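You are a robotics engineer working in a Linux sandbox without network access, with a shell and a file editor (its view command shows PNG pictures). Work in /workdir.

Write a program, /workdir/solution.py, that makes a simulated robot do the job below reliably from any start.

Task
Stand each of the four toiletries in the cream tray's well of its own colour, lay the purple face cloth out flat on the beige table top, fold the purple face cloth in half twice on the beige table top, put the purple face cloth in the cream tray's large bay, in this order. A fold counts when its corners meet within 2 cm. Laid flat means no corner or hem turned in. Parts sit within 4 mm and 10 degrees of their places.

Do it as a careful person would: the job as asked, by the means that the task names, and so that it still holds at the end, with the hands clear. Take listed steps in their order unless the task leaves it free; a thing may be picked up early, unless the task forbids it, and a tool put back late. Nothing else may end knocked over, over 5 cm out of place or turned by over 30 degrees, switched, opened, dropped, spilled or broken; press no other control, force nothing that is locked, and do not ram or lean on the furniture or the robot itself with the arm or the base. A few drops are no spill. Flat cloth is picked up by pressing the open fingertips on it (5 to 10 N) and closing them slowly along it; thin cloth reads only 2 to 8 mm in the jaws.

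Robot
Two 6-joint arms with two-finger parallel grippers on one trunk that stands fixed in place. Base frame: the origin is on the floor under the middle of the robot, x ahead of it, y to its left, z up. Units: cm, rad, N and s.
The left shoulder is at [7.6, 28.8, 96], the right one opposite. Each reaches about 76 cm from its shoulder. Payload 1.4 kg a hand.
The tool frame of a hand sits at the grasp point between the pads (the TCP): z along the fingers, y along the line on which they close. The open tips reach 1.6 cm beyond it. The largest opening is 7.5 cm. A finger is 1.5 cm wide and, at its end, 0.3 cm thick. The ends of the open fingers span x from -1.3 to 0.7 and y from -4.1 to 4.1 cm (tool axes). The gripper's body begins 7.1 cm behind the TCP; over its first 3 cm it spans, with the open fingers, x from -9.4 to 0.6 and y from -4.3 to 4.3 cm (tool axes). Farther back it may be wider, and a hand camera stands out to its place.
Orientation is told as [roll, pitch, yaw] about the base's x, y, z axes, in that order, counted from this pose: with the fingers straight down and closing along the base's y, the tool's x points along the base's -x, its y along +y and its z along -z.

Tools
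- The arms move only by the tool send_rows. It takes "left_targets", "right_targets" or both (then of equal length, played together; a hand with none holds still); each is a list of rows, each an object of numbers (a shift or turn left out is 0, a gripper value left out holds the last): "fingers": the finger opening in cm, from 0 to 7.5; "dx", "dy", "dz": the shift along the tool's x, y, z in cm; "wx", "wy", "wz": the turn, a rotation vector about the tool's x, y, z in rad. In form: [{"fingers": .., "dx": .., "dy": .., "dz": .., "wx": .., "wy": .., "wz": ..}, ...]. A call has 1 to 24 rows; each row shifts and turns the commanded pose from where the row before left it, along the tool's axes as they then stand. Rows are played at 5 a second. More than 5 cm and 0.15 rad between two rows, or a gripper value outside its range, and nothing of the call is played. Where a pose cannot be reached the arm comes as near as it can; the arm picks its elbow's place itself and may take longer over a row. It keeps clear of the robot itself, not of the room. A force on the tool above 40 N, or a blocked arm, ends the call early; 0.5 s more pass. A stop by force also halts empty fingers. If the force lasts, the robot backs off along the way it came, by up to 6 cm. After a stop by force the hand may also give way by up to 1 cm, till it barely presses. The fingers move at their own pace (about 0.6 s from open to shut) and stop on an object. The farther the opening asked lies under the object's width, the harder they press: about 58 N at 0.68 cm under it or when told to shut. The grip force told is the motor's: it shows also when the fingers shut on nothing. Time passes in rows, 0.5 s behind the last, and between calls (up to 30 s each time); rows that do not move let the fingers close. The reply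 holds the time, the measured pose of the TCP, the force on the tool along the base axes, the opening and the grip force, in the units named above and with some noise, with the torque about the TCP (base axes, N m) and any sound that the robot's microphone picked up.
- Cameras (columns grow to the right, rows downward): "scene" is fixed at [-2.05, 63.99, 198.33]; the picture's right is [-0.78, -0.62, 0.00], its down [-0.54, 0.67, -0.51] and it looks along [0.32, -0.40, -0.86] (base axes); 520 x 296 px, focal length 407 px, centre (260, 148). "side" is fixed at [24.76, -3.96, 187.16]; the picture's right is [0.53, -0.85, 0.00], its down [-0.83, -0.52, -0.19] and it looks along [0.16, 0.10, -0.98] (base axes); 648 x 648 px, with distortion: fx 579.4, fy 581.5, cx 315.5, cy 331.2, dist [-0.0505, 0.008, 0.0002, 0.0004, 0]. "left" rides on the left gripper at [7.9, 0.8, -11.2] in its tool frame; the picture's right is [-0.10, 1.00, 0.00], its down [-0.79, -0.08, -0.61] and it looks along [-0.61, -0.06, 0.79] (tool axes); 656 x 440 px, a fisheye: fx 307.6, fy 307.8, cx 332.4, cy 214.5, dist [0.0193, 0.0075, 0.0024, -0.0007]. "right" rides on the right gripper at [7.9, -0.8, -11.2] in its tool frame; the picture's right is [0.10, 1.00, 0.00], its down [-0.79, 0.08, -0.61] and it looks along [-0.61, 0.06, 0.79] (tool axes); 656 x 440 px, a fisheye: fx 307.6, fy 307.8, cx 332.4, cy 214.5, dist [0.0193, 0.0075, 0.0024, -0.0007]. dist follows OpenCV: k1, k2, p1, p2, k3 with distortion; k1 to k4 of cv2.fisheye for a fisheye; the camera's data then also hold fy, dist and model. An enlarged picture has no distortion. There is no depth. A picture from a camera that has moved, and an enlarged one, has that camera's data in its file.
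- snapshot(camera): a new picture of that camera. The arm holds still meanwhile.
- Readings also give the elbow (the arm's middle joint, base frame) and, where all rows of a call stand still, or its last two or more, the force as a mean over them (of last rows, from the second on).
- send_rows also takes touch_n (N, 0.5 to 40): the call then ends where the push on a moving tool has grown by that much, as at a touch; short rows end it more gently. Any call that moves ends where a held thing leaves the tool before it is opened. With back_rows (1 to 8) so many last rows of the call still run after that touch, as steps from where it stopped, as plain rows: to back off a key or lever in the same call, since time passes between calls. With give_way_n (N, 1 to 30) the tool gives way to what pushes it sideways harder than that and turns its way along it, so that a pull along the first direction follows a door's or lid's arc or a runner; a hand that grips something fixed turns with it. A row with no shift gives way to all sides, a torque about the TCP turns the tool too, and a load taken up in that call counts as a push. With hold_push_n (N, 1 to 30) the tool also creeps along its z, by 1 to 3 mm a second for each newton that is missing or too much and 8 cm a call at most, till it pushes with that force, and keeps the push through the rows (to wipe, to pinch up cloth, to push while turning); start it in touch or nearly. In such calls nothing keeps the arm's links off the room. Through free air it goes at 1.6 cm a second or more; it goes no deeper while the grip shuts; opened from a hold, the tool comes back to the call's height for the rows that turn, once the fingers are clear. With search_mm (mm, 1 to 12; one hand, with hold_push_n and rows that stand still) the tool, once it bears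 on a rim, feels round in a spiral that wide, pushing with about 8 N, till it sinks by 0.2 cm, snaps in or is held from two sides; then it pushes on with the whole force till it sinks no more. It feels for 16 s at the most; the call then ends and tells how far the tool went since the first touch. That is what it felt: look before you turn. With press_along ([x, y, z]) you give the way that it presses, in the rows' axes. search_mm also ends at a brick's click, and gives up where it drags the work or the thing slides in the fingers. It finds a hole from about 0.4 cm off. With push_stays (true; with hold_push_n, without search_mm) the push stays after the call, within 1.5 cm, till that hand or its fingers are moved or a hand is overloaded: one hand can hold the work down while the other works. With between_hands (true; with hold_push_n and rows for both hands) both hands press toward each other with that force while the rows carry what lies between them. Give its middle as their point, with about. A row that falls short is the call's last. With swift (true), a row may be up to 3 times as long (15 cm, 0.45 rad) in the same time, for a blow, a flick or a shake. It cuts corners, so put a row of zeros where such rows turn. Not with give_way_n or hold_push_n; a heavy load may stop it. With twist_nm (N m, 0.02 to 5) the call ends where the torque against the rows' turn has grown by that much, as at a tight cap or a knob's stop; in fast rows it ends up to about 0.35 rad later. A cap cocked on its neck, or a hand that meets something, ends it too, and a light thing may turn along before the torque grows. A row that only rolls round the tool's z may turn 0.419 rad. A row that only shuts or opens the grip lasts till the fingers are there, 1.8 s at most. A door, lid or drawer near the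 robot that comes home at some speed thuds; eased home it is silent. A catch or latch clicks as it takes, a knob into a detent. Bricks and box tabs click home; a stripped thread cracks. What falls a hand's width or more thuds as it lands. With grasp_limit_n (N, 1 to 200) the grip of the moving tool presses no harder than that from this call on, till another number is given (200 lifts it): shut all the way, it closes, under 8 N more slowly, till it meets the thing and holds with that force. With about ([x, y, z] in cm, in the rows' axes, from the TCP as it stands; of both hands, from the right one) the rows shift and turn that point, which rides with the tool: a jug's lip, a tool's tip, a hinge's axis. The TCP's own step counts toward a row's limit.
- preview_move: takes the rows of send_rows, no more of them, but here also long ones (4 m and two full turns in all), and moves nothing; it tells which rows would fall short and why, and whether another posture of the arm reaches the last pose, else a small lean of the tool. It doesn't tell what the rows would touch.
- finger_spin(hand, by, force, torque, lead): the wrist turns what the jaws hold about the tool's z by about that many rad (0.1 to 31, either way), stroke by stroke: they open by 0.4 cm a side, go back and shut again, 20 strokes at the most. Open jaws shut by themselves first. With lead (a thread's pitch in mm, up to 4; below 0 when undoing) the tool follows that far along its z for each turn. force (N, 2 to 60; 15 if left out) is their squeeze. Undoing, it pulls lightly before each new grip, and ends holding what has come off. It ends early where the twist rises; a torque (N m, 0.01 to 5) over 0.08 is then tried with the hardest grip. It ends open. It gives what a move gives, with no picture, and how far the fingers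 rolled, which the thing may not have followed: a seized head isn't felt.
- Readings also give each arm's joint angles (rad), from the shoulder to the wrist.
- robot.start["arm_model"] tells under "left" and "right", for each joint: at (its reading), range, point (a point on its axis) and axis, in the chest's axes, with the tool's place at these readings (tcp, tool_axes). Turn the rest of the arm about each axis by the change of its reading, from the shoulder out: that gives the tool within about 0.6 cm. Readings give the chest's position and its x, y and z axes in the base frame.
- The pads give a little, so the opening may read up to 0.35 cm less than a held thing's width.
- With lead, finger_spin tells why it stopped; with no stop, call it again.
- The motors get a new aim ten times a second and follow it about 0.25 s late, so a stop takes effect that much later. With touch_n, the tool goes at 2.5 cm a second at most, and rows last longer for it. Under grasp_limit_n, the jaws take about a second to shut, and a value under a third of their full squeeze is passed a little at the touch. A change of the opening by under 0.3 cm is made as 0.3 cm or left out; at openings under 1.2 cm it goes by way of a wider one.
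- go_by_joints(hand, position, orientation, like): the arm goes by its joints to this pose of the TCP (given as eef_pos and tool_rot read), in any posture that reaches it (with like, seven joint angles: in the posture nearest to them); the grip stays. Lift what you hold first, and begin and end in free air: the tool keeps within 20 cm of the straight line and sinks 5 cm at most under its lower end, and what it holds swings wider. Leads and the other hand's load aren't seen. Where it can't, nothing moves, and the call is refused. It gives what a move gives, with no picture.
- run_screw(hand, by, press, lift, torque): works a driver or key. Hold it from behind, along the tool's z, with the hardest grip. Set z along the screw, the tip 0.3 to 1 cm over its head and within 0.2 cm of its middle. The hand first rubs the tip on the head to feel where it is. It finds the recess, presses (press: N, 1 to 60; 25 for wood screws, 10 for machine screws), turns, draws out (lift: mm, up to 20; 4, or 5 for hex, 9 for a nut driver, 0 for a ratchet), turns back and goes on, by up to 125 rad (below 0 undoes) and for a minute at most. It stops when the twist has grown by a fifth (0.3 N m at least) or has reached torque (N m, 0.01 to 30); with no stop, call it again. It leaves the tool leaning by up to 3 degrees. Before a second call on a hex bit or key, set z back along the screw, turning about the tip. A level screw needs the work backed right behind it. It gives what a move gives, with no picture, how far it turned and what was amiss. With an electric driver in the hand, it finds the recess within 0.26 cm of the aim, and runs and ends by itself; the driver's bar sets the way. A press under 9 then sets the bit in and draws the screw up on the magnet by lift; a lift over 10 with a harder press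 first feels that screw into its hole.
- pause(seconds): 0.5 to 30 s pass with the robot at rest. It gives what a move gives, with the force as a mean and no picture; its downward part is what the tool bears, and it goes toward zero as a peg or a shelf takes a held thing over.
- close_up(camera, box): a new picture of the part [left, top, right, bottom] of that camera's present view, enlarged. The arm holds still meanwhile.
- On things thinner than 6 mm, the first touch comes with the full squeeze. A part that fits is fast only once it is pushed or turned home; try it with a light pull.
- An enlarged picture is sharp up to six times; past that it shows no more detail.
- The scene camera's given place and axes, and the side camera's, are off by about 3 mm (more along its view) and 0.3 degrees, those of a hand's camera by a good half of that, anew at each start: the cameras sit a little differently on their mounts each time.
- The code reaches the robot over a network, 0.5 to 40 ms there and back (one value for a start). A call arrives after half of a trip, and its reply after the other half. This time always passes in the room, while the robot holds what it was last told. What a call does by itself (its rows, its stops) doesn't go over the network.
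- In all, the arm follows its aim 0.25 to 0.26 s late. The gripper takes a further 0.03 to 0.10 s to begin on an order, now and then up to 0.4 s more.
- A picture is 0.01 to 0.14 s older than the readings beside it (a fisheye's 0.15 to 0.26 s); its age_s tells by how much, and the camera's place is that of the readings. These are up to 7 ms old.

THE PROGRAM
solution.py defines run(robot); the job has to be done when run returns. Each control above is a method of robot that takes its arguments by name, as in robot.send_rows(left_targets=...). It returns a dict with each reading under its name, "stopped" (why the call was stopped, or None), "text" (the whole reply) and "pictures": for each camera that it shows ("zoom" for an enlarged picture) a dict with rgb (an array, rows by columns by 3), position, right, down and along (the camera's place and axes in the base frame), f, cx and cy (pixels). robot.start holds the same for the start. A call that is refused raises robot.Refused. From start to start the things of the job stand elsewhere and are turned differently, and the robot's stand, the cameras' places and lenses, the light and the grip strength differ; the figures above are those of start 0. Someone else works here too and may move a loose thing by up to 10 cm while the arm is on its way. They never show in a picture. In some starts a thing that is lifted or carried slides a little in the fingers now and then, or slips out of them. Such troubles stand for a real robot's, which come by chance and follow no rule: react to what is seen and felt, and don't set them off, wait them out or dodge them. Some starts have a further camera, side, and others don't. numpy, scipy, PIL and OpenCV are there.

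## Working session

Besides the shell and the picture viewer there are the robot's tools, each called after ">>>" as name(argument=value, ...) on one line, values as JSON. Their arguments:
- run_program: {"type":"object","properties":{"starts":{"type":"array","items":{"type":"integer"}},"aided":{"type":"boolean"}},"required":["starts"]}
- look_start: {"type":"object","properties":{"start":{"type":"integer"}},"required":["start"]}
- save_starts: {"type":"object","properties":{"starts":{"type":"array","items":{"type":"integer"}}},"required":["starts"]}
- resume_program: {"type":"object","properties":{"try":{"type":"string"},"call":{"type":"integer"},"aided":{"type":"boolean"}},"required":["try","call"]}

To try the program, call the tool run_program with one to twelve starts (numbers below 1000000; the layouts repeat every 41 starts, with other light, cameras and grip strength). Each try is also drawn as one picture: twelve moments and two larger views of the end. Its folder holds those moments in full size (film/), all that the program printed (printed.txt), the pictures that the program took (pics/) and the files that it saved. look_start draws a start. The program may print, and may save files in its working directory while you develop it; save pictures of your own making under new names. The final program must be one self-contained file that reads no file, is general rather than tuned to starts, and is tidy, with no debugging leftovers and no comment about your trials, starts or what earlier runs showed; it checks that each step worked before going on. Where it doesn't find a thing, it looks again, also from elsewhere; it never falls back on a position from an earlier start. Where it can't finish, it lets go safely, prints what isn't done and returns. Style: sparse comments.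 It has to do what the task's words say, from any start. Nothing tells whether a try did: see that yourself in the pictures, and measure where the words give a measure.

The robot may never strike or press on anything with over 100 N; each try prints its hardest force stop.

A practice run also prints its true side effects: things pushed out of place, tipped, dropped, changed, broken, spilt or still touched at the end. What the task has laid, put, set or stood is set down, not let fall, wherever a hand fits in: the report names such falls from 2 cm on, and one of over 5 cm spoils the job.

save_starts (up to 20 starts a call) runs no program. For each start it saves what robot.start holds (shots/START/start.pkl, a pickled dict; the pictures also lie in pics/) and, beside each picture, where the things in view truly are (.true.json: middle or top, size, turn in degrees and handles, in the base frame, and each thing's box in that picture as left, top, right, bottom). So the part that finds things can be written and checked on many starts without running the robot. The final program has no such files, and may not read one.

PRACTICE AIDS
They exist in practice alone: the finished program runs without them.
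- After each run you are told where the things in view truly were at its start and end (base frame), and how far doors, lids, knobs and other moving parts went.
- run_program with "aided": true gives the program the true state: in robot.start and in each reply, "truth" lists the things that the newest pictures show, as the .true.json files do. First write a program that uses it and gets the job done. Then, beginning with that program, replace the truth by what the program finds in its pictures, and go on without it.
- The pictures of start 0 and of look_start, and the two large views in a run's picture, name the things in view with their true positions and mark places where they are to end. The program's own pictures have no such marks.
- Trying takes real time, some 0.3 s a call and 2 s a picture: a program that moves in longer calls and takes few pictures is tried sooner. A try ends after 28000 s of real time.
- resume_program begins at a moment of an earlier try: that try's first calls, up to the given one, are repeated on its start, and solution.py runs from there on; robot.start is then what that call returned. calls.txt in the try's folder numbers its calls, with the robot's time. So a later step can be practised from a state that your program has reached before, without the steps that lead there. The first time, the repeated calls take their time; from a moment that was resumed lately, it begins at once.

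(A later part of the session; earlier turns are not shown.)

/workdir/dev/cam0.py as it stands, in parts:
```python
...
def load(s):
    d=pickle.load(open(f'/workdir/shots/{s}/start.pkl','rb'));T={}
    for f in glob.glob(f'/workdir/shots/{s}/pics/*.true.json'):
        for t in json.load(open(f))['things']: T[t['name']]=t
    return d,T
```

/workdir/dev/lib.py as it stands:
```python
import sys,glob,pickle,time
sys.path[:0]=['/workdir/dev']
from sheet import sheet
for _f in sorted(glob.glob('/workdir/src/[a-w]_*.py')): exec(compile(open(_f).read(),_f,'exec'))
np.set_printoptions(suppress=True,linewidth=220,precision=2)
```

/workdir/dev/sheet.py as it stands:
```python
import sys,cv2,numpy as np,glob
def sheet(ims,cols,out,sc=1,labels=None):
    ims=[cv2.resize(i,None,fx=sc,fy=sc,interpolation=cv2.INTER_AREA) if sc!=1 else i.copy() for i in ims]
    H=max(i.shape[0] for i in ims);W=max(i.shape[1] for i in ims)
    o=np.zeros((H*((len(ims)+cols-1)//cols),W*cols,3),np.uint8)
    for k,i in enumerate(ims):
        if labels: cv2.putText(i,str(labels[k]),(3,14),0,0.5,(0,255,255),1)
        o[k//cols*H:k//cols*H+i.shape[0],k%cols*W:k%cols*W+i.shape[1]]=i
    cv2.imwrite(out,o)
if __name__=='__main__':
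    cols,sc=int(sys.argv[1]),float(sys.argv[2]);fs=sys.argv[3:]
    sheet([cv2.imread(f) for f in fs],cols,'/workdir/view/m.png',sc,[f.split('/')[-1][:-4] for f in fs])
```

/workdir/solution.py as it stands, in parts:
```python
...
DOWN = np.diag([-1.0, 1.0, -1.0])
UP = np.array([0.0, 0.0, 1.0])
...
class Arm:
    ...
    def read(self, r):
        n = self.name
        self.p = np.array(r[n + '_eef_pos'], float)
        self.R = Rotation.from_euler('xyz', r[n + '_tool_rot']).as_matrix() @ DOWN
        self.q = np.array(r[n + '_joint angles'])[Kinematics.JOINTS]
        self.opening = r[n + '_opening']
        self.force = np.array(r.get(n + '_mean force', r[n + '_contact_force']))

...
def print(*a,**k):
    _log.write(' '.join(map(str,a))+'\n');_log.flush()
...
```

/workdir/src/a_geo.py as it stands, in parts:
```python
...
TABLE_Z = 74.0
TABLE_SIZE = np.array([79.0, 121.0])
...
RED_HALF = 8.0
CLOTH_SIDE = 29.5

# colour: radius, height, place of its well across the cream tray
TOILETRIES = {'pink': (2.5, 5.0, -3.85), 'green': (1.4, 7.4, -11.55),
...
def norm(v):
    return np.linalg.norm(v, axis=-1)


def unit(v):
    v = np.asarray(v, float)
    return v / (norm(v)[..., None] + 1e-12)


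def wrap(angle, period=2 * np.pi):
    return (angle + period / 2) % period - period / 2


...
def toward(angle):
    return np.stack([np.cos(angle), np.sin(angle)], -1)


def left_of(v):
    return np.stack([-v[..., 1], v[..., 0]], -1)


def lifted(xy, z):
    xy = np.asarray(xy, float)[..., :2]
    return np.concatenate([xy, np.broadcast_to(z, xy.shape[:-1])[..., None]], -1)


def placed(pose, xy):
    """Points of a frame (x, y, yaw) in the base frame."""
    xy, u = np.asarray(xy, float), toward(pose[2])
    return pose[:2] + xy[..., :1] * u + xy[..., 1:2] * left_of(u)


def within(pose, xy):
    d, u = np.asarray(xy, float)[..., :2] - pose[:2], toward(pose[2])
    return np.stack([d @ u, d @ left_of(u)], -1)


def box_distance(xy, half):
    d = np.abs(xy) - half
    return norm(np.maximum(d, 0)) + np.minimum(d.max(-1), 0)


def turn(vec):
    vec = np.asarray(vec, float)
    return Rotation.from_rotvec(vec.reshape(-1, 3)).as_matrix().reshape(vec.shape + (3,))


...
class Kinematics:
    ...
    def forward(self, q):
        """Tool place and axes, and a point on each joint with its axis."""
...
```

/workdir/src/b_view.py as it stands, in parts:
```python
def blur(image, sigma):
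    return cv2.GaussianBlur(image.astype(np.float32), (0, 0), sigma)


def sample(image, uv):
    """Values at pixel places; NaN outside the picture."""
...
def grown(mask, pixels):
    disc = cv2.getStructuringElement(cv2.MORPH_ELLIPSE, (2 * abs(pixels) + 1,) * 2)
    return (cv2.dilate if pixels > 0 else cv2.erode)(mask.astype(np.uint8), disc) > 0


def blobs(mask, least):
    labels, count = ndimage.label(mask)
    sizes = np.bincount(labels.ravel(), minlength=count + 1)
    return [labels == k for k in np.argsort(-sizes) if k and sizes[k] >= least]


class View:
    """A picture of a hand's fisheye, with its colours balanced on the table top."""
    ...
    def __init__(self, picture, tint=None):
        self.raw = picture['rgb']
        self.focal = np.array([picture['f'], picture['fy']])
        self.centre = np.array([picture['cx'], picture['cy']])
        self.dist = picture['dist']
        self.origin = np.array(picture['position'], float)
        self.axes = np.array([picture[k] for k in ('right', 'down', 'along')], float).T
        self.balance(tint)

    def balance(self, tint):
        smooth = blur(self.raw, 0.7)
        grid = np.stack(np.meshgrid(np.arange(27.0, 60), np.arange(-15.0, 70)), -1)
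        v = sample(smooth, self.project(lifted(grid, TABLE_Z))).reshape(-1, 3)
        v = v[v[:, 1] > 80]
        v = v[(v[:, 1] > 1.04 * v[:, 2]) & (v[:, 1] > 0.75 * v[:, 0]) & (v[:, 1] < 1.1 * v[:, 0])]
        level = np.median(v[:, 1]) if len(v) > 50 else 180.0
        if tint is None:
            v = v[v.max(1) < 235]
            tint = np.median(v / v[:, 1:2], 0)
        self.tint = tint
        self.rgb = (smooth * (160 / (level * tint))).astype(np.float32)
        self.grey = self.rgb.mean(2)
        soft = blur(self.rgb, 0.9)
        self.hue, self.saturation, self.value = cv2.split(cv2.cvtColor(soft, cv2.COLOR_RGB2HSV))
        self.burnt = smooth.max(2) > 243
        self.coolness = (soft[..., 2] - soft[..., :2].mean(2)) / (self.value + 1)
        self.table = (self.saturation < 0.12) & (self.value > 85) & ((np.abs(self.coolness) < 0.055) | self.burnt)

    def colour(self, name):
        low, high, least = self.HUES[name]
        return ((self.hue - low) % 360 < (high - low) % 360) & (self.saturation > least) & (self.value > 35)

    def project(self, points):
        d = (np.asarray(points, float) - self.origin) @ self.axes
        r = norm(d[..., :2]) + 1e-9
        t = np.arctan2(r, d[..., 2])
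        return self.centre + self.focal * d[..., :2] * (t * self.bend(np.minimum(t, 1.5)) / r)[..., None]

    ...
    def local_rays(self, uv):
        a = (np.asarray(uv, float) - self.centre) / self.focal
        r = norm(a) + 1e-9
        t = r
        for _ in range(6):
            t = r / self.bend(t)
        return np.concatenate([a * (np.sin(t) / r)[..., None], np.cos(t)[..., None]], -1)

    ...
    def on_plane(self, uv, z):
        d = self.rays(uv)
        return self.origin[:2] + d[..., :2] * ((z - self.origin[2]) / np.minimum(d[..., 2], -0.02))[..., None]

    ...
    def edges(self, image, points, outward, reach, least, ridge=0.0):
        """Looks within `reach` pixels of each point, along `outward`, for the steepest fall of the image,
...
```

View /workdir/view/m.png

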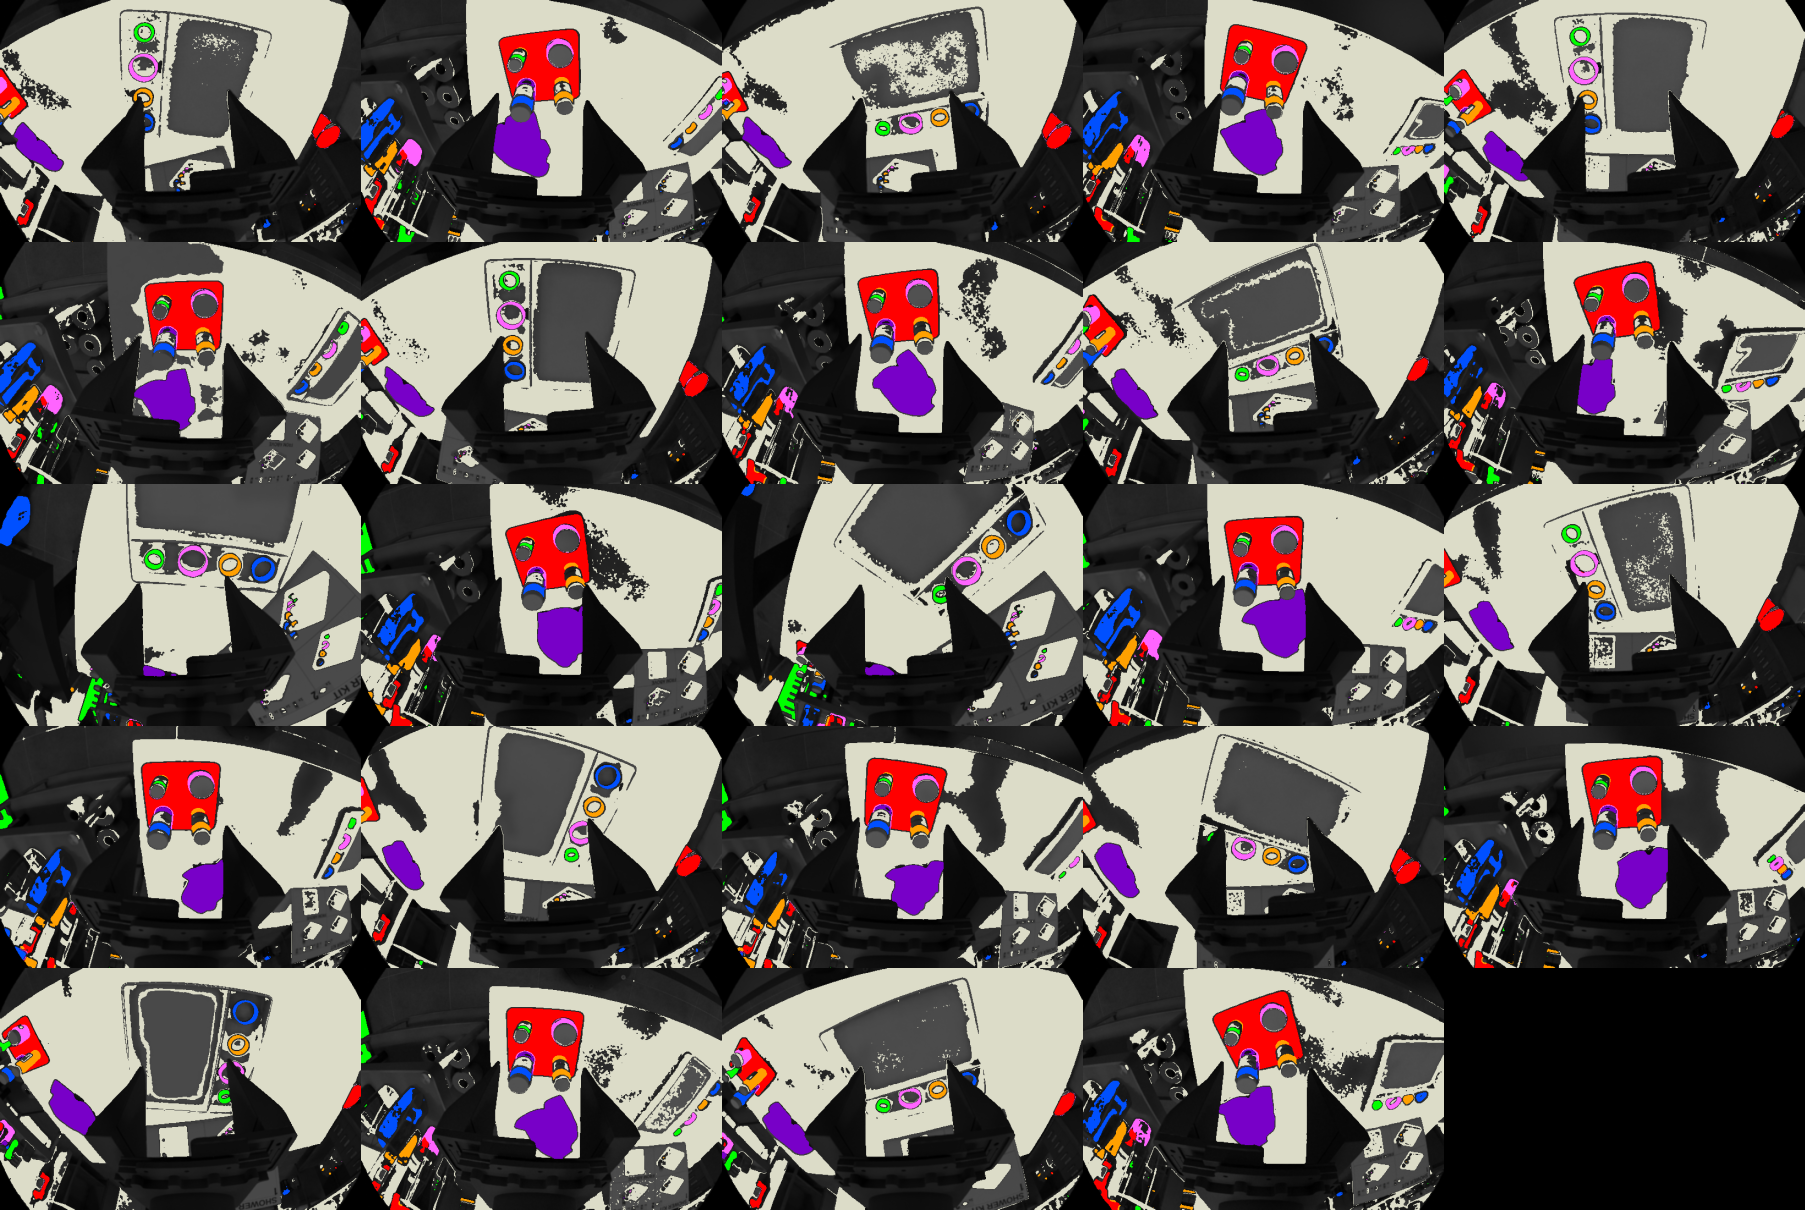

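```bash
cd /workdir; cat > dev/t.py <<'E'
exec(open('dev/lib.py').read())
ims=[]
for run,idx in (('007_start12',7),('007_start12',1),('007_start12',17),('007_start2',7),('007_start27',1),('007_start40',1)):
  L=pickle.load(open(f'runs/{run}/log.pkl','rb'));e=L['log'][idx]
  if e['kind'] not in('left','right'): continue
  v=View(e['pic']);m=blobs(v.colour('red'),100)[0];ys,xs=np.nonzero(m);cx,cy=int(xs.mean()),int(ys.mean())+25
  im=cv2.getRectSubPix(v.raw,(190,200),(cx,cy));ims.append(cv2.resize(im[:,:,::-1],None,fx=2.7,fy=2.7,interpolation=cv2.INTER_CUBIC))
sheet(ims,3,'view/m.png')
E
python3 dev/t.py; cat shots/0/pics/*side.true.json | head -c 1800
```

```text
{"time_s": 0.0, "things": [{"name": "cream shower kit tray", "centre": [49.3, 29.2, 75.7], "size": [29.0, 32.0, 3.5], "yaw": -165.0, "tilt": 0, "foot_top_z": [74.0, 77.5], "box": [142, 163, 339, 308]}, {"name": "shower gel bottle", "centre": [41.4, -29.9, 79.8], "size": [4.2, 4.2, 10.9], "yaw": -83.0, "tilt": 0, "foot_top_z": [74.4, 85.3], "box": [467, 432, 505, 457]}, {"name": "shampoo bottle", "centre": [40.5, -22.0, 79.3], "size": [3.5, 3.5, 9.9], "yaw": -83.0, "tilt": 0, "foot_top_z": [74.4, 84.3], "box": [431, 416, 460, 436]}, {"name": "hand cream jar", "centre": [32.5, -22.9, 76.9], "size": [5.0, 5.0, 5.0], "yaw": -83.0, "tilt": 0, "foot_top_z": [74.4, 79.4], "box": [410, 452, 440, 480]}, {"name": "deodorant stick", "centre": [33.5, -30.8, 78.1], "size": [2.8, 2.8, 7.4], "yaw": -83.0, "tilt": 0, "foot_top_z": [74.4, 81.8], "box": [454, 477, 479, 494]}, {"name": "purple face cloth", "centre": [67.8, -22.4, 75.9], "corners": [[78.0, -23.4, 74.5], [76.3, -13.6, 74.3], [52.9, -21.9, 74.4], [61.9, -33.0, 75.4]], "top_z": 79.2, "own_corners": [[67.7, -21.0, 74.3], [76.3, -13.6, 74.3], [67.5, -33.0, 74.3], [52.9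, -21.9, 74.4]], "lies_open": 0.36, "box": [471, 250, 556, 378]}, {"name": "beige table top", "top": [64.5, 23.0, 74.0], "size": [121.0, 79.0], "yaw": -90.0}, {"name": "cream tray's large bay", "top": [53.4, 30.3, 74.4], "size": [19.2, 30.8], "yaw": -165.0}, {"name": "glass cleaner spray", "centre": [47.8, -54.0, 99.0], "size": [9.4, 6.0, 28.0], "yaw": -6.0, "tilt": 0, "foot_top_z": [85.0, 113.0], "box": [615, 463, 654, 519]}, {"name": "glass cleaner trigger", "centre": [44.4, -53.6, 108.2], "handles": [[43.8, -53.6, 107.0]], "moves": "turns", "axis": [-0.11, -0.99, 0.0], "pivot": [45.1, -53.7, 110.6], "now": -0.0, "shut_open": [0.0, 20.0]}, {"name": "descaler spr
```

View /workdir/view/m.png

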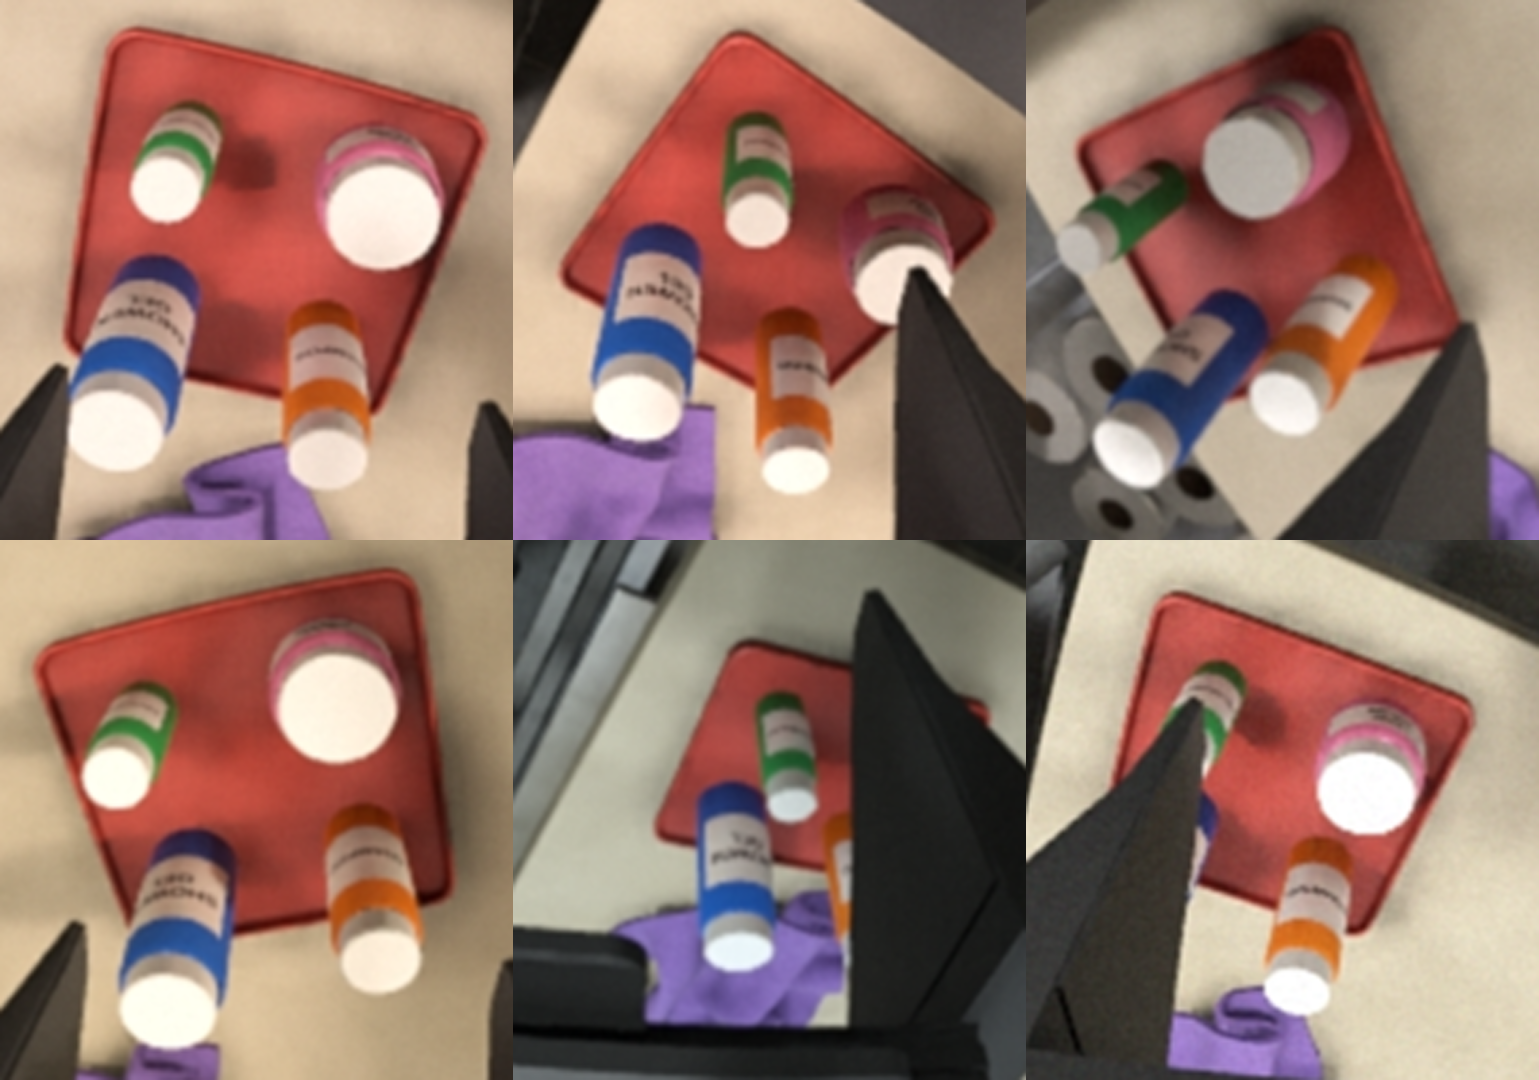

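```bash
cd /workdir; python3 - <<'E'
s=open('src/b_view.py').read()
s=s.replace("""        self.table = (self.saturation < 0.12) & (self.value > 85) & ((np.abs(self.coolness) < 0.055) | self.burnt)
""","""        self.plain = (self.saturation < 0.25) & (self.value > 75)
        self.table = self.plain & (self.coolness > -0.16) & (self.coolness < np.where(self.burnt, 0.12, 0.055))
""").replace("self.burnt = smooth.max(2) > 243","self.burnt = smooth.max(2) > 228")
open('src/b_view.py','w').write(s)
E
cat > src/c_world.py <<'E'


def sides(half, count, inset):
    """Points along the four sides of a rectangle, with their outward directions."""
    points, outward = [], []
    for axis, sign in itertools.product((0, 1), (-1, 1)):
        side = np.zeros((count, 2))
        side[:, axis] = sign * half[axis]
        side[:, 1 - axis] = np.linspace(-1, 1, count) * (half[1 - axis] - inset)
        points.append(side)
        outward.append(np.tile(np.eye(2)[axis] * sign, (count, 1)))
    return np.concatenate(points), np.concatenate(outward)


def circle(count):
    return toward(np.linspace(0, 2 * np.pi, count, endpoint=False))


def kit_rim(count):
    points, outward = sides(KIT_HALF - 0.2, count, 1.5)
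    return np.r_[points, points[:count] * [0, 1] + [5.75, 0]], np.r_[outward, outward[:count]]


def well(colour):
    return np.array([WELL_X, TOILETRIES[colour][2]])


def strength(view, colour):
    weights = {'green': (-0.7, 1, -0.3), 'pink': (0.3, -1, 0.7), 'orange': (0, 1, -1), 'blue': (-1, 0, 1),
               'red': (1, -1, 0), 'purple': (0, -1, 1)}
    return view.rgb @ np.array(weights[colour], np.float32)


def best_pose(layers, corner, yaws):
    """Where a flat pattern scores highest. Layers: (map at 1 cm a cell from `corner`, points in the thing's frame)."""
    best, pad = (-1e9, None), 26
    layers = [(np.pad(m, pad), points) for m, points in layers]
    rows, cols = np.array(layers[0][0].shape) - 2 * pad
    for yaw in yaws:
        total = np.zeros((rows, cols), np.float32)
        for m, points in layers:
            for i, j in np.round(placed(np.array([pad, pad, yaw]), points)).astype(int):
                total += m[i:i + rows, j:j + cols] / len(points)
        i, j = np.unravel_index(total.argmax(), total.shape)
        if total[i, j] > best[0]:
            best = total[i, j], np.array([corner[0] + i, corner[1] + j, yaw])
    return best


class World:
    """A Kalman estimate of each arm's joint offsets and camera mount, and of the places of table and trays."""
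    SLOT = {'left': 0, 'right': 12, 'table': 24, 'kit': 27, 'red': 30}
    SIZE = 33
    SLACK = 0.006

    def __init__(self):
        arm = [0.025, 0.025, 0.025, 0.04, 0.05, 0.05] + [0.003] * 3 + [0.18] * 3
        self.cov = np.diag(np.square(arm + arm + [12, 25, 0.002] + [1.0] * 6))
        self.x = np.zeros(self.SIZE)
        self.x[24:26] = 60, 25
        self.known = set()
        self.filled = set()

    def pose(self, name, x=None):
        return (self.x if x is None else x)[self.SLOT[name]:][:3].copy()

    def doubt(self, name):
        return np.sqrt(np.diag(self.cov)[self.SLOT[name]:][:3])

    def offsets(self, name):
        return self.x[self.SLOT[name]:][:6]

    def put(self, name, pose, doubt=(1.0, 1.0, 0.05)):
        k = slice(self.SLOT[name], self.SLOT[name] + 3)
        self.x[k], self.cov[k], self.cov[:, k] = pose, 0, 0
        self.cov[k, k] = np.diag(np.square(doubt))
        self.known.add(name)

    def on_table(self, xy):
        return -box_distance(within(self.pose('table'), xy), TABLE_SIZE / 2)

    def digest(self, arm, view):
        """Corrects the view's place from the edges that it shows, and learns from them."""
        fit = Fit(self, arm, view)
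        fit.find_table()
        for name in ('kit', 'red'):
            if name not in self.known or fit.misses(name):
                pose = self.search(view, name)
                if pose is not None:
                    self.put(name, pose)
                    fit = Fit(self, arm, view)
                    fit.find_table()
        for reach in (12, 6, 3):
            fit.solve(fit.lines + fit.tray_edges('kit', reach) + fit.tray_edges('red', reach), reach / 4)
        n = self.SIZE
        self.x, self.cov, arm.slack = fit.x[:n], fit.cov[:n, :n], fit.x[n:]
        view.fit = fit
        return view

    def search(self, view, name):
        corner = self.pose('table')[:2] - TABLE_SIZE / 2
        grid = corner + np.stack(np.mgrid[0:66:0.25, 0:121:0.25], -1)
        near = (norm(grid - view.origin[:2]) < 42)

        def flat(image, z):
            return np.nan_to_num(view.at(image, lifted(grid, z))) * near

        def coarse(m, sigma=2.0):
            return blur(m, sigma)[::4, ::4]

        if name == 'red':
            red, table = (coarse(flat(m, 75.0)) for m in (view.colour('red'), view.table))
            score, pose = best_pose([(red - table, sides([7.0, 7.0], 12, 0)[0]), (table - 2 * red, sides([9.2, 9.2], 12, 0)[0])],
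                                    corner, rad(np.arange(-45, 45, 3)))
            return pose if score > 0.95 else None
        light = flat(np.log(view.grey + 5), RIM_Z)
        ridge = np.clip((light - cv2.morphologyEx(light, cv2.MORPH_OPEN, np.ones((5, 5)))) / 0.12, 0, 1)
        ridge = coarse(ridge * grown(flat(view.plain, RIM_Z) > 0.9, -1))
        layers = [(6 * np.minimum(ridge - blur(ridge, 2.0), 0.2), kit_rim(20)[0])]
        for colour in sorted(set(TOILETRIES) - self.filled):
            layers.append((coarse(flat(view.colour(colour), 75.7)), well(colour) + circle(12) * (TOILETRIES[colour][0] + 0.3)))
        score, pose = best_pose(layers, corner, rad(np.arange(0, 360, 3)))
        self.score = score
        return pose if score > 0.4 + 0.2 * (len(layers) - 1) else None


class Fit:
    """One view's part in the estimate: the state of the world with this view's joint slack appended."""

    def __init__(self, world, arm, view):
        self.world, self.arm, self.view = world, arm, view
        n = world.SIZE
        self.prior = np.r_[world.x, np.zeros(6)]
        self.cov = np.diag(np.r_[np.zeros(n), np.full(6, world.SLACK ** 2)])
        self.cov[:n, :n] = world.cov
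        for name in ('kit', 'red'):
            k = world.SLOT[name] + np.arange(3)
            self.cov[k, k] += np.square([0.05, 0.05, 0.002])
        self.information = np.linalg.inv(self.cov)
        self.lines = []
        self.set(self.prior)

    def set(self, x):
        arm, view, k = self.arm, self.view, self.world.SLOT[self.arm.name]
        self.x = x
        offsets = x[k:k + 6] + x[-6:]
        p, R = arm.corrected(offsets)
        view.origin = p + R @ (arm.read_R.T @ (view.read_origin - arm.read_p) + x[k + 9:k + 12])
        view.axes = R @ turn(x[k + 6:k + 9]) @ arm.read_R.T @ view.read_axes
        _, _, points, axes = arm.kin.forward(arm.read_q + offsets)
        self.motion = np.zeros((6, len(x)))
        self.motion[:, k:k + 6] = self.motion[:, -6:] = np.c_[axes, np.cross(axes, view.origin - points)].T
        self.motion[:3, k + 6:k + 9] = self.motion[3:, k + 9:k + 12] = R

    def misfit(self, name, points, outward, rays):
        """Angles between rays and the edges they should lie on, and their change with the state."""
        pose, view = self.world.pose(name, self.x), self.view
        at = lifted(placed(pose, points), points[:, 2])
        along = lifted(left_of(placed(pose, outward) - pose[:2]), 0)
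        d = rays @ view.axes.T
        normal = unit(np.cross(at - view.origin, along))
        if name == 'table':
            at = view.origin + d * ((TABLE_Z - view.origin[2]) / np.minimum(d[:, 2], -0.1))[:, None]
        push = normal / norm(at - view.origin)[:, None]
        J = np.c_[np.cross(d, normal), push] @ self.motion
        J[:, self.world.SLOT[name]:][:, :3] = -np.c_[push[:, :2], (push[:, :2] * left_of(at[:, :2] - pose[:2])).sum(1)]
        return (normal * d).sum(1) * view.focal[0], J * view.focal[0]

    def solve(self, groups, scale):
        groups = [g for g in groups if len(g[1])]
        for _ in range(5 if groups else 0):
            H, g = self.information.copy(), self.information @ (self.prior - self.x)
            for group in groups:
                r, J = self.misfit(*group)
                weight = 1 / (1 + (r / scale) ** 2) / 1.3 ** 2
                H += J.T @ (J * weight[:, None])
                g -= J.T @ (r * weight)
            self.cov = np.linalg.inv(H)
            self.set(self.x + self.cov @ g)

    def find_table(self):
        """Takes for each side of the table the best straight run of edge with no table top beyond it."""
        view, pose = self.view, self.world.pose('table')
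        grey = np.clip(view.grey, 0, 255).astype(np.uint8)
        v, u = np.nonzero(cv2.Canny(grey, 30, 60, L2gradient=True))
        fall = -unit(np.stack([cv2.Sobel(blur(view.grey, 1), cv2.CV_32F, *d)[v, u] for d in ((1, 0), (0, 1))], -1))
        uv = np.c_[u, v] + 0.5
        top = blobs(grown(view.table, -2) & (view.value > 100), 400)
        top = grown(sum(top[:3], np.zeros(grey.shape)) > 0, 2)
        keep = (sample(top, uv - 4 * fall) > 0.9) & (sample(view.grey, uv + 4 * fall) < 0.88 * sample(view.grey, uv - 4 * fall))
        keep &= (view.rays(uv)[:, 2] < -0.33) & (sample(view.gripper, uv + 3 * fall) < 0.1)
        uv, fall = uv[keep], fall[keep]
        if len(uv) < 30:
            return
        xy = view.on_plane(uv, TABLE_Z)
        tangent = unit(view.on_plane(uv + left_of(fall), TABLE_Z) - xy)
        facing = left_of(tangent) * np.sign(((view.on_plane(uv + fall, TABLE_Z) - xy) * left_of(tangent)).sum(1))[:, None]
        rays, rng = view.local_rays(uv), np.random.default_rng(0)
        found = []
        for point, outward in zip(*sides(TABLE_SIZE / 2, 1, TABLE_SIZE / 2 @ [0, 0])):
            point = point * np.abs(outward)
            points, outwards = np.tile([*point, TABLE_Z], (len(uv), 1)), np.tile(outward, (len(uv), 1))
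            r, J = self.misfit('table', points, outwards, rays)
            spread = np.sqrt(((J @ self.cov) * J).sum(1))
            k = np.nonzero((facing @ outward > 0.9) & (np.abs(r) < 3 * spread + 2))[0]
            if len(k) < 40:
                continue
            normals = unit(np.cross(*rays[rng.choice(k, (2, 200))]))
            support = np.abs(normals @ rays[k].T) * view.focal[0] < 1.0
            along = np.abs(unit(np.cross(normals @ view.axes.T, UP))[:, :2] @ outward) < 0.2
            k = k[support[(support.sum(1) * along).argmax()]]
            if len(k) < 40 or not along.any():
                continue
            centre = xy[k].mean(0)
            across = np.linalg.svd(xy[k] - centre)[2][1]
            beyond = xy[k] + 5 * across * np.sign(across @ outward)
            behind = np.nan_to_num(view.at(top, lifted(beyond, TABLE_Z))).mean()
            coloured = np.nan_to_num(sample(view.colour('red') | view.colour('purple'), uv[k] + 4 * fall[k])).mean()
            if behind < 0.3 and coloured < 0.3:
                k = k[np.argsort(xy[k] @ left_of(outward))][::max(3, len(k) // 40)]
                at = lifted(xy[k], TABLE_Z)
                exact, ok = view.edges(view.grey, at, lifted(np.tile(outward, (len(k), 1)), 0), 2, 3)
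                found.append(('table', points[k][ok], outwards[k][ok], view.local_rays(exact[ok])))
        for line in sorted(found, key=lambda g: -len(g[1])):
            r, J = self.misfit(*line)
            if len(r) >= 10 and r @ np.linalg.solve(J @ self.cov @ J.T + np.eye(len(r)), r) < len(r) + 25:
                self.lines.append(line)
                self.solve(self.lines, 100.0)

    def tray_model(self, name):
        """Edges to look for: (image, points, outward, least response, width if it is a line)."""
        view = self.view
        eye = within(self.world.pose(name, self.x), view.origin)
        if name == 'red':
            points, outward = sides([RED_HALF, RED_HALF], 14, 1.5)
            z = np.where(((eye - points) * outward).sum(1) > 0, TABLE_Z, 75.2)
            return [(strength(view, 'red'), lifted(points, z), outward, 12, 0)]
        points, outward = kit_rim(20)
        model = [(np.log(view.grey + 5), lifted(points, RIM_Z), outward, 0.03, 0.32)]
        for colour in sorted(set(TOILETRIES) - self.world.filled):
            r, out = TOILETRIES[colour][0], circle(24)
            far = (((well(colour) + out * r - eye) * out).sum(1) > 0)[:, None]
            points = well(colour) + out * (r + np.where(far, 0.52, 0.14))
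            image = view.rgb @ np.array([1, 0, -1], np.float32) if colour == 'orange' else strength(view, colour)
            model.append((image, lifted(points, RING_Z), np.where(far, out, -out), 6, 0))
        return model

    def tray_edges(self, name, reach):
        view, pose, groups = self.view, self.world.pose(name, self.x), []
        self.expected = 0
        for image, points, outward, least, ridge in self.tray_model(name) if name in self.world.known else []:
            at = lifted(placed(pose, points), points[:, 2])
            direction = lifted(placed(pose, outward) - pose[:2], 0)
            uv, ok = view.edges(image, at, direction, reach, least, ridge)
            clear = (norm(at - view.origin) < 55) & (view.at(view.gripper, at) < 0.1)
            if ridge:
                clear &= view.at(grown(view.plain, -3), at) > 0.9
            elif name == 'red':
                clear &= view.at(view.table, at + direction) > 0.9
            ok &= clear
            self.expected += clear.sum()
            groups.append((name, points[ok], outward[ok], view.local_rays(uv[ok])))
        return groups

    def misses(self, name):
        """Whether the picture shows bare table, or another thing, where the tray should be."""
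        before, cov = self.x, self.cov
        for reach in (12, 5):
            groups = self.tray_edges(name, reach)
            self.solve(self.lines + groups, reach / 4)
        good = sum((np.abs(self.misfit(*g)[0]) < 1.5).sum() for g in groups if len(g[1]))
        self.cov = cov
        self.set(before)
        self.share = good / max(self.expected, 1), self.expected
        return self.expected > 25 and good < 0.45 * self.expected
E
python3 - <<'E'
s=open('/workdir/src/b_view.py').read()
s=s.replace("""        self.origin = np.array(picture['position'], float)
        self.axes = np.array([picture[k] for k in ('right', 'down', 'along')], float).T
        self.balance(tint)
""","""        self.origin = self.read_origin = np.array(picture['position'], float)
        self.axes = self.read_axes = np.array([picture[k] for k in ('right', 'down', 'along')], float).T
        self.balance(tint)
        outline = np.array([[90, 440], [100, 290], [235, 135], [430, 135], [565, 290], [575, 440]], np.int32)
        near = cv2.fillPoly(np.zeros(self.grey.shape, np.uint8), [outline], 1) > 0
        self.gripper = grown(near & (self.value < 85) & (self.saturation < 0.45), 3)
""")
open('/workdir/src/b_view.py','w').write(s)
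E
cat > src/e_arm.py <<'E'


class Arm:
    """One arm's readings, and where its hand truly is once the joint offsets are allowed for."""

    def __init__(self, name, start, world):
        self.name, self.world = name, world
        self.kin = Kinematics(start['arm_model'][name], np.array(start['chest position']))
        self.slack, self.tint = np.zeros(6), None
        self.read(start)

    def read(self, reply):
        n = self.name
        self.read_p = np.array(reply[n + '_eef_pos'], float)
        self.read_R = Rotation.from_euler('xyz', reply[n + '_tool_rot']).as_matrix() @ DOWN
        self.read_q = np.array(reply[n + '_joint angles'])[Kinematics.JOINTS]
        self.opening = reply[n + '_opening']
        self.force = np.array(reply.get(n + '_mean force', reply[n + '_contact_force']))

    def corrected(self, offsets):
        p, R, _, _ = self.kin.forward(self.read_q + [[0], [1]] * offsets)
        return self.read_p + p[1] - p[0], R[1] @ R[0].T @ self.read_R
E
cat > dev/cal.py <<'E'
exec(open('/workdir/dev/lib.py').read())
def draw(v,W):
    im=v.raw[:,:,::-1].copy();f=v.fit
    P,_=sides(TABLE_SIZE/2,80,0)
    for u in v.project(lifted(placed(W.pose('table'),P),74)): cv2.circle(im,tuple(np.clip(u,-9,999).astype(int)),1,(255,255,0),-1)
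    for g in f.lines+f.tray_edges('kit',3)+f.tray_edges('red',3):
        if len(g[1]):
            r=f.misfit(*g)[0]
            for u,e in zip(v.project(v.origin+g[3]@v.axes.T),r): cv2.circle(im,tuple(u.astype(int)),2,(0,255,0) if abs(e)<1.5 else (0,0,255),-1)
    return im
def go(f,show=False):
    L=pickle.load(open(f,'rb'));W=World();s=L['start'];T={t['name']:t for t in s['truth']};T.update(L.get('T',{}));A={n:Arm(n,s,W) for n in('left','right')};ims=[];out=[];t0=time.time()
    for i,e in enumerate(L['log']):
        if e['kind'] not in A:continue
        a=A[e['kind']];a.read_p,a.read_R,a.read_q=e['p'],e['R'],e['q']
        v=View(e['pic'],a.tint);a.tint=v.tint;W.score=0;W.digest(a,v);out.append((i,a.name,v))
        if show:
            ims.append(draw(v,W));print(i,a.name,[len(g[1]) for g in v.fit.lines],W.pose('table'),W.known,W.pose('kit'),W.pose('red'),'sl',np.degrees(a.slack).round(1),round(W.score,2),v.fit.misses('kit'),np.round(v.fit.share,2))
    k=T['cream shower kit tray'];r=T.get('red toiletry tray',dict(centre=[0,0],yaw=0))
    print(f[9:16],'%.1fs'%((time.time()-t0)/len(out)),'table',W.pose('table')[:2]-T['beige table top']['top'][:2],'kit',W.pose('kit')[:2]-k['centre'][:2],round(np.degrees(wrap(W.pose('kit')[2]-rad(k['yaw']))),1),'red',W.pose('red')[:2]-r['centre'][:2],round(np.degrees(wrap(W.pose('red')[2]-rad(r['yaw']),np.pi/2)),1),'L',np.degrees(W.offsets('left')).round(1),'R',np.degrees(W.offsets('right')).round(1))
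    if show: sheet(ims,4,'/workdir/view/m.png',.6,[o[0] for o in out])
    return W,T,out
if __name__=='__main__':
    if len(sys.argv)>1: go(f'runs/007_start{sys.argv[1]}/log.pkl',True)
    else:
        for f in sorted(glob.glob('runs/007*/log.pkl')): go(f)
E
python3 dev/cal.py 12
```

```text
0 left [44] [60.   34.39  0.  ] {'kit'} [37.28 52.37  0.15] [0. 0. 0.] sl [-0.  0.  0.  0. -0. -0.] 1.73 False [  0.92 115.  ]
1 right [47, 43] [57.35 33.72  0.  ] {'red', 'kit'} [37.25 52.01  0.16] [ 30.1  -13.88  -0.07] sl [ 0.1 -0.1 -0.1  0.  -0.  -0.1] 0 False [0. 0.]
6 left [44, 42, 39] [56.79 33.78  0.  ] {'red', 'kit'} [37.26 51.93  0.16] [ 29.57 -13.81  -0.07] sl [ 0.  -0.  -0.   0.1 -0.  -0. ] 0 False [  0.93 146.  ]
7 right [49] [57.1  33.52  0.  ] {'red', 'kit'} [37.55 51.69  0.16] [ 29.81 -14.23  -0.06] sl [ 0.   0.1 -0.1 -0.2  0.1  0. ] 0 False [0. 0.]
8 left [46] [57.02 33.53  0.  ] {'red', 'kit'} [37.47 51.66  0.16] [ 29.73 -14.21  -0.06] sl [-0.1  0.  -0.   0.1 -0.1 -0.1] 0 False [  0.89 144.  ]
9 right [43] [57.21 33.48  0.  ] {'red', 'kit'} [37.65 51.6   0.16] [ 29.91 -14.32  -0.07] sl [-0.2  0.2  0.  -0.3  0.2  0.1] 0 False [0. 0.]
10 left [40] [57.2  33.43  0.  ] {'red', 'kit'} [37.74 51.53  0.16] [ 29.9  -14.36  -0.07] sl [-0.2 -0.1 -0.  -0.1  0.1  0.1] 0 False [  0.87 128.  ]
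11 right [44, 10] [57.46 33.33  0.  ] {'red', 'kit'} [37.97 51.42  0.16] [ 30.41 -14.62  -0.06] sl [ 0.1  0.  -0.  -0.1  0.3 -0.1] 0 False [0. 3.]
12 left [39] [57.31 33.32  0.  ] {'red', 'kit'} [37.79 51.5   0.16] [ 30.29 -14.63  -0.06] sl [ 0.1  0.2  0.1 -0.1 -0.   0.1] 0 False [  0.84 152.  ]
13 right [42] [57.34 33.26  0.  ] {'red', 'kit'} [37.82 51.46  0.16] [ 30.33 -14.7   -0.06] sl [-0.2 -0.1  0.   0.1  0.2 -0. ] 0 False [ 0. 12.]
14 left [44, 16] [57.32 33.31  0.  ] {'red', 'kit'} [37.78 51.49  0.16] [ 30.31 -14.65  -0.06] sl [ 0.1  0.1 -0.  -0.1 -0.   0. ] 0 False [  0.91 124.  ]
15 right [] [57.34 33.23  0.  ] {'red', 'kit'} [37.78 51.41  0.16] [ 30.35 -14.72  -0.07] sl [-0.2  0.2  0.1  0.1  0.1  0.1] 0.09 False [ 0.71 28.  ]
16 right [49, 43] [57.41 33.12  0.  ] {'red', 'kit'} [37.83 51.32  0.16] [ 30.29 -14.66  -0.06] sl [ 0.3 -0.1 -0.1 -0.  -0.2 -0.1] 0 False [0. 0.]
17 left [22] [57.15 33.32  0.  ] {'red', 'kit'} [37.61 51.49  0.16] [ 30.08 -16.25  -0.03] sl [-0.8  0.2  0.  -0.1  0.3  0.5] 0.87 True [ 0.22 40.  ]
18 left [46] [56.94 33.51  0.  ] {'red', 'kit'} [37.34 51.72  0.16] [ 29.92 -15.88  -0.04] sl [-0.2  0.4  0.  -0.2  1.  -0.6] 0 False [ 0.58 19.  ]
19 left [31, 15] [56.85 33.55  0.  ] {'red', 'kit'} [37.28 51.81  0.16] [ 29.89 -15.62  -0.04] sl [-0.3  0.5  0.2 -0.2  0.7  0.1] 0 False [0. 0.]
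start12 0.4s table [2.35 0.55] kit [-0.62 -0.09] 0.1 red [-0.31 -0.32] 1.6 L [-0.8  0.2  0.6  1.2 -2.2 -1.5] R [ 2.1 -0.8 -0.  -0.9  0.5 -3.1]
```

View /workdir/view/m.png

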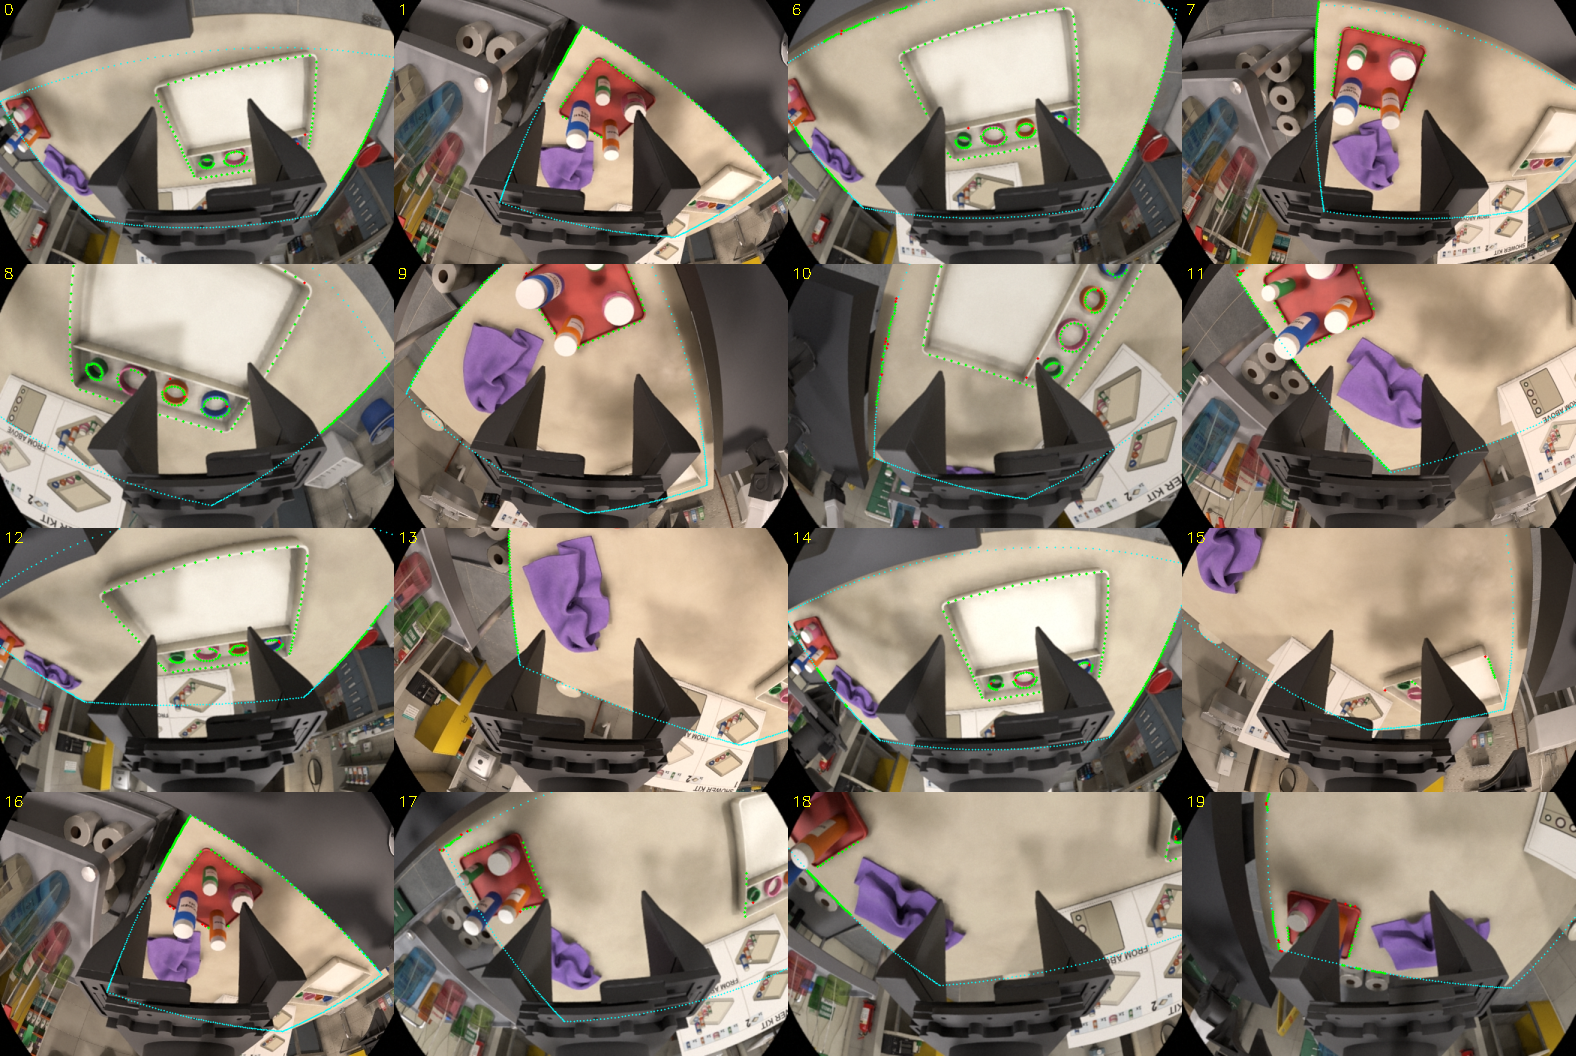

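```bash
cd /workdir; python3 - <<'E'
s=open('src/c_world.py').read()
s=s.replace("""        uv, fall = uv[keep], fall[keep]
""","""        for z in (TABLE_Z, PLATE[2]):
            x, y = view.on_plane(uv, z).T
            keep &= (x > PLATE[0] + 2) | (np.abs(y) > PLATE[1] + 3)
        uv, fall = uv[keep], fall[keep]
""")
s=s.replace("""        for point, outward in zip(*sides(TABLE_SIZE / 2, 1, TABLE_SIZE / 2 @ [0, 0])):
            point = point * np.abs(outward)
""","""        for outward in np.r_[np.eye(2), -np.eye(2)]:
            point = outward * TABLE_SIZE / 2
""")
open('src/c_world.py','w').write(s)
s=open('src/a_geo.py').read()
s=s.replace("CLOTH_SIDE = 29.5\n","CLOTH_SIDE = 29.5\nPLATE = (17.0, 47.0, 85.0)  # the robot's stand reaches this far ahead, aside and up\n")
open('src/a_geo.py','w').write(s)
E
python3 dev/cal.py
```

```text
start1/ 0.4s table [-0.66 -0.36] kit [-0.23 -0.44] 0.1 red [-0.46  0.06] 0.1 L [-0.2 -1.   1.7 -0.7 -1.2 -0.3] R [ 1.2  0.5  0.  -0.4  1.7 -1.8]
start12 0.3s table [-1.11  0.09] kit [-0.75 -0.45] -0.1 red [-1.66  0.08] 1.2 L [-0.3 -0.1  1.1  1.2 -2.3 -1.5] R [ 1.8  0.2 -0.8 -1.1  1.5 -3.4]
start14 0.3s table [-0.79 -0.38] kit [-0.37 -0.07] -0.5 red [-0.55  0.11] -0.1 L [ 0.8 -0.3  0.8 -0.8  0.9 -2.2] R [0.  0.8 0.1 1.8 1.7 0. ]
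start17 0.4s table [-2.01  0.33] kit [-1.64 -0.03] -0.3 red [-0.17  0.69] -0.4 L [ 0.2 -0.6  1.7  2.2  0.5 -1.3] R [ 1.   0.2 -0.5 -0.4 -0.1  0.5]
start2/ 0.3s table [-0.06 -0.03] kit [0.39 0.13] -0.2 red [ 0.32 -0.01] 0.3 L [ 0.6 -0.2  0.2 -0.7  1.8 -0.5] R [ 1.6 -1.   0.9 -3.6  1.2 -1.3]
start21 0.4s table [-1.08  0.03] kit [-0.64 -0.1 ] -0.1 red [-0.72  0.39] -0.4 L [ 0.2 -0.8  1.7  0.5  0.8 -4.1] R [-0.2  0.2 -0.2  2.4  0.8  2.4]
start27 0.4s table [-1.45 -0.7 ] kit [-1.07 -0.56] -0.1 red [-0.86 -0.26] 0.1 L [ 0.1 -0.6  0.7  2.5  1.1  4.6] R [ 1.1 -1.8  1.5  0.1  1.4  1.8]
start28 0.4s table [-0.22  0.18] kit [ 0.28 -0.09] -0.1 red [0.2  0.62] -0.2 L [ 0.2 -0.5  0.1 -1.1 -0.3  1.3] R [-0.1  0.4 -0.5  0.8 -0.2  3.2]
start33 0.3s table [-0.17  0.09] kit [ 0.21 -0.27] -0.3 red [ 0.13 -0.19] 0.2 L [-0.6  0.3  0.1 -1.3 -2.   2.1] R [-0.9  0.1 -0.  -0.2 -0.8  2.4]
start39 0.4s table [-1.68  0.3 ] kit [-1.38 -0.07] 0.2 red [-1.67  0.32] -0.5 L [ 0.1 -0.5  1.4  2.2  1.6  2.3] R [ 0.6  0.7 -0.5 -0.4 -0.1  1.5]
start40 0.4s table [-1.05 -0.33] kit [-0.68  0.11] -0.3 red [-0.5   0.06] -0.2 L [-0.2 -0.4  0.7  0.6 -1.5 -3.6] R [ 0.3  0.4 -0.3  3.   1.4  0.5]
start7/ 0.3s table [-1.32  0.23] kit [-0.95  0.2 ] 0.1 red [-0.96  0.09] 0.3 L [ 0.5  0.3 -0.   2.6  1.1 -2.2] R [ 1.1 -1.2  1.7 -1.8 -0.5  1.6]
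```

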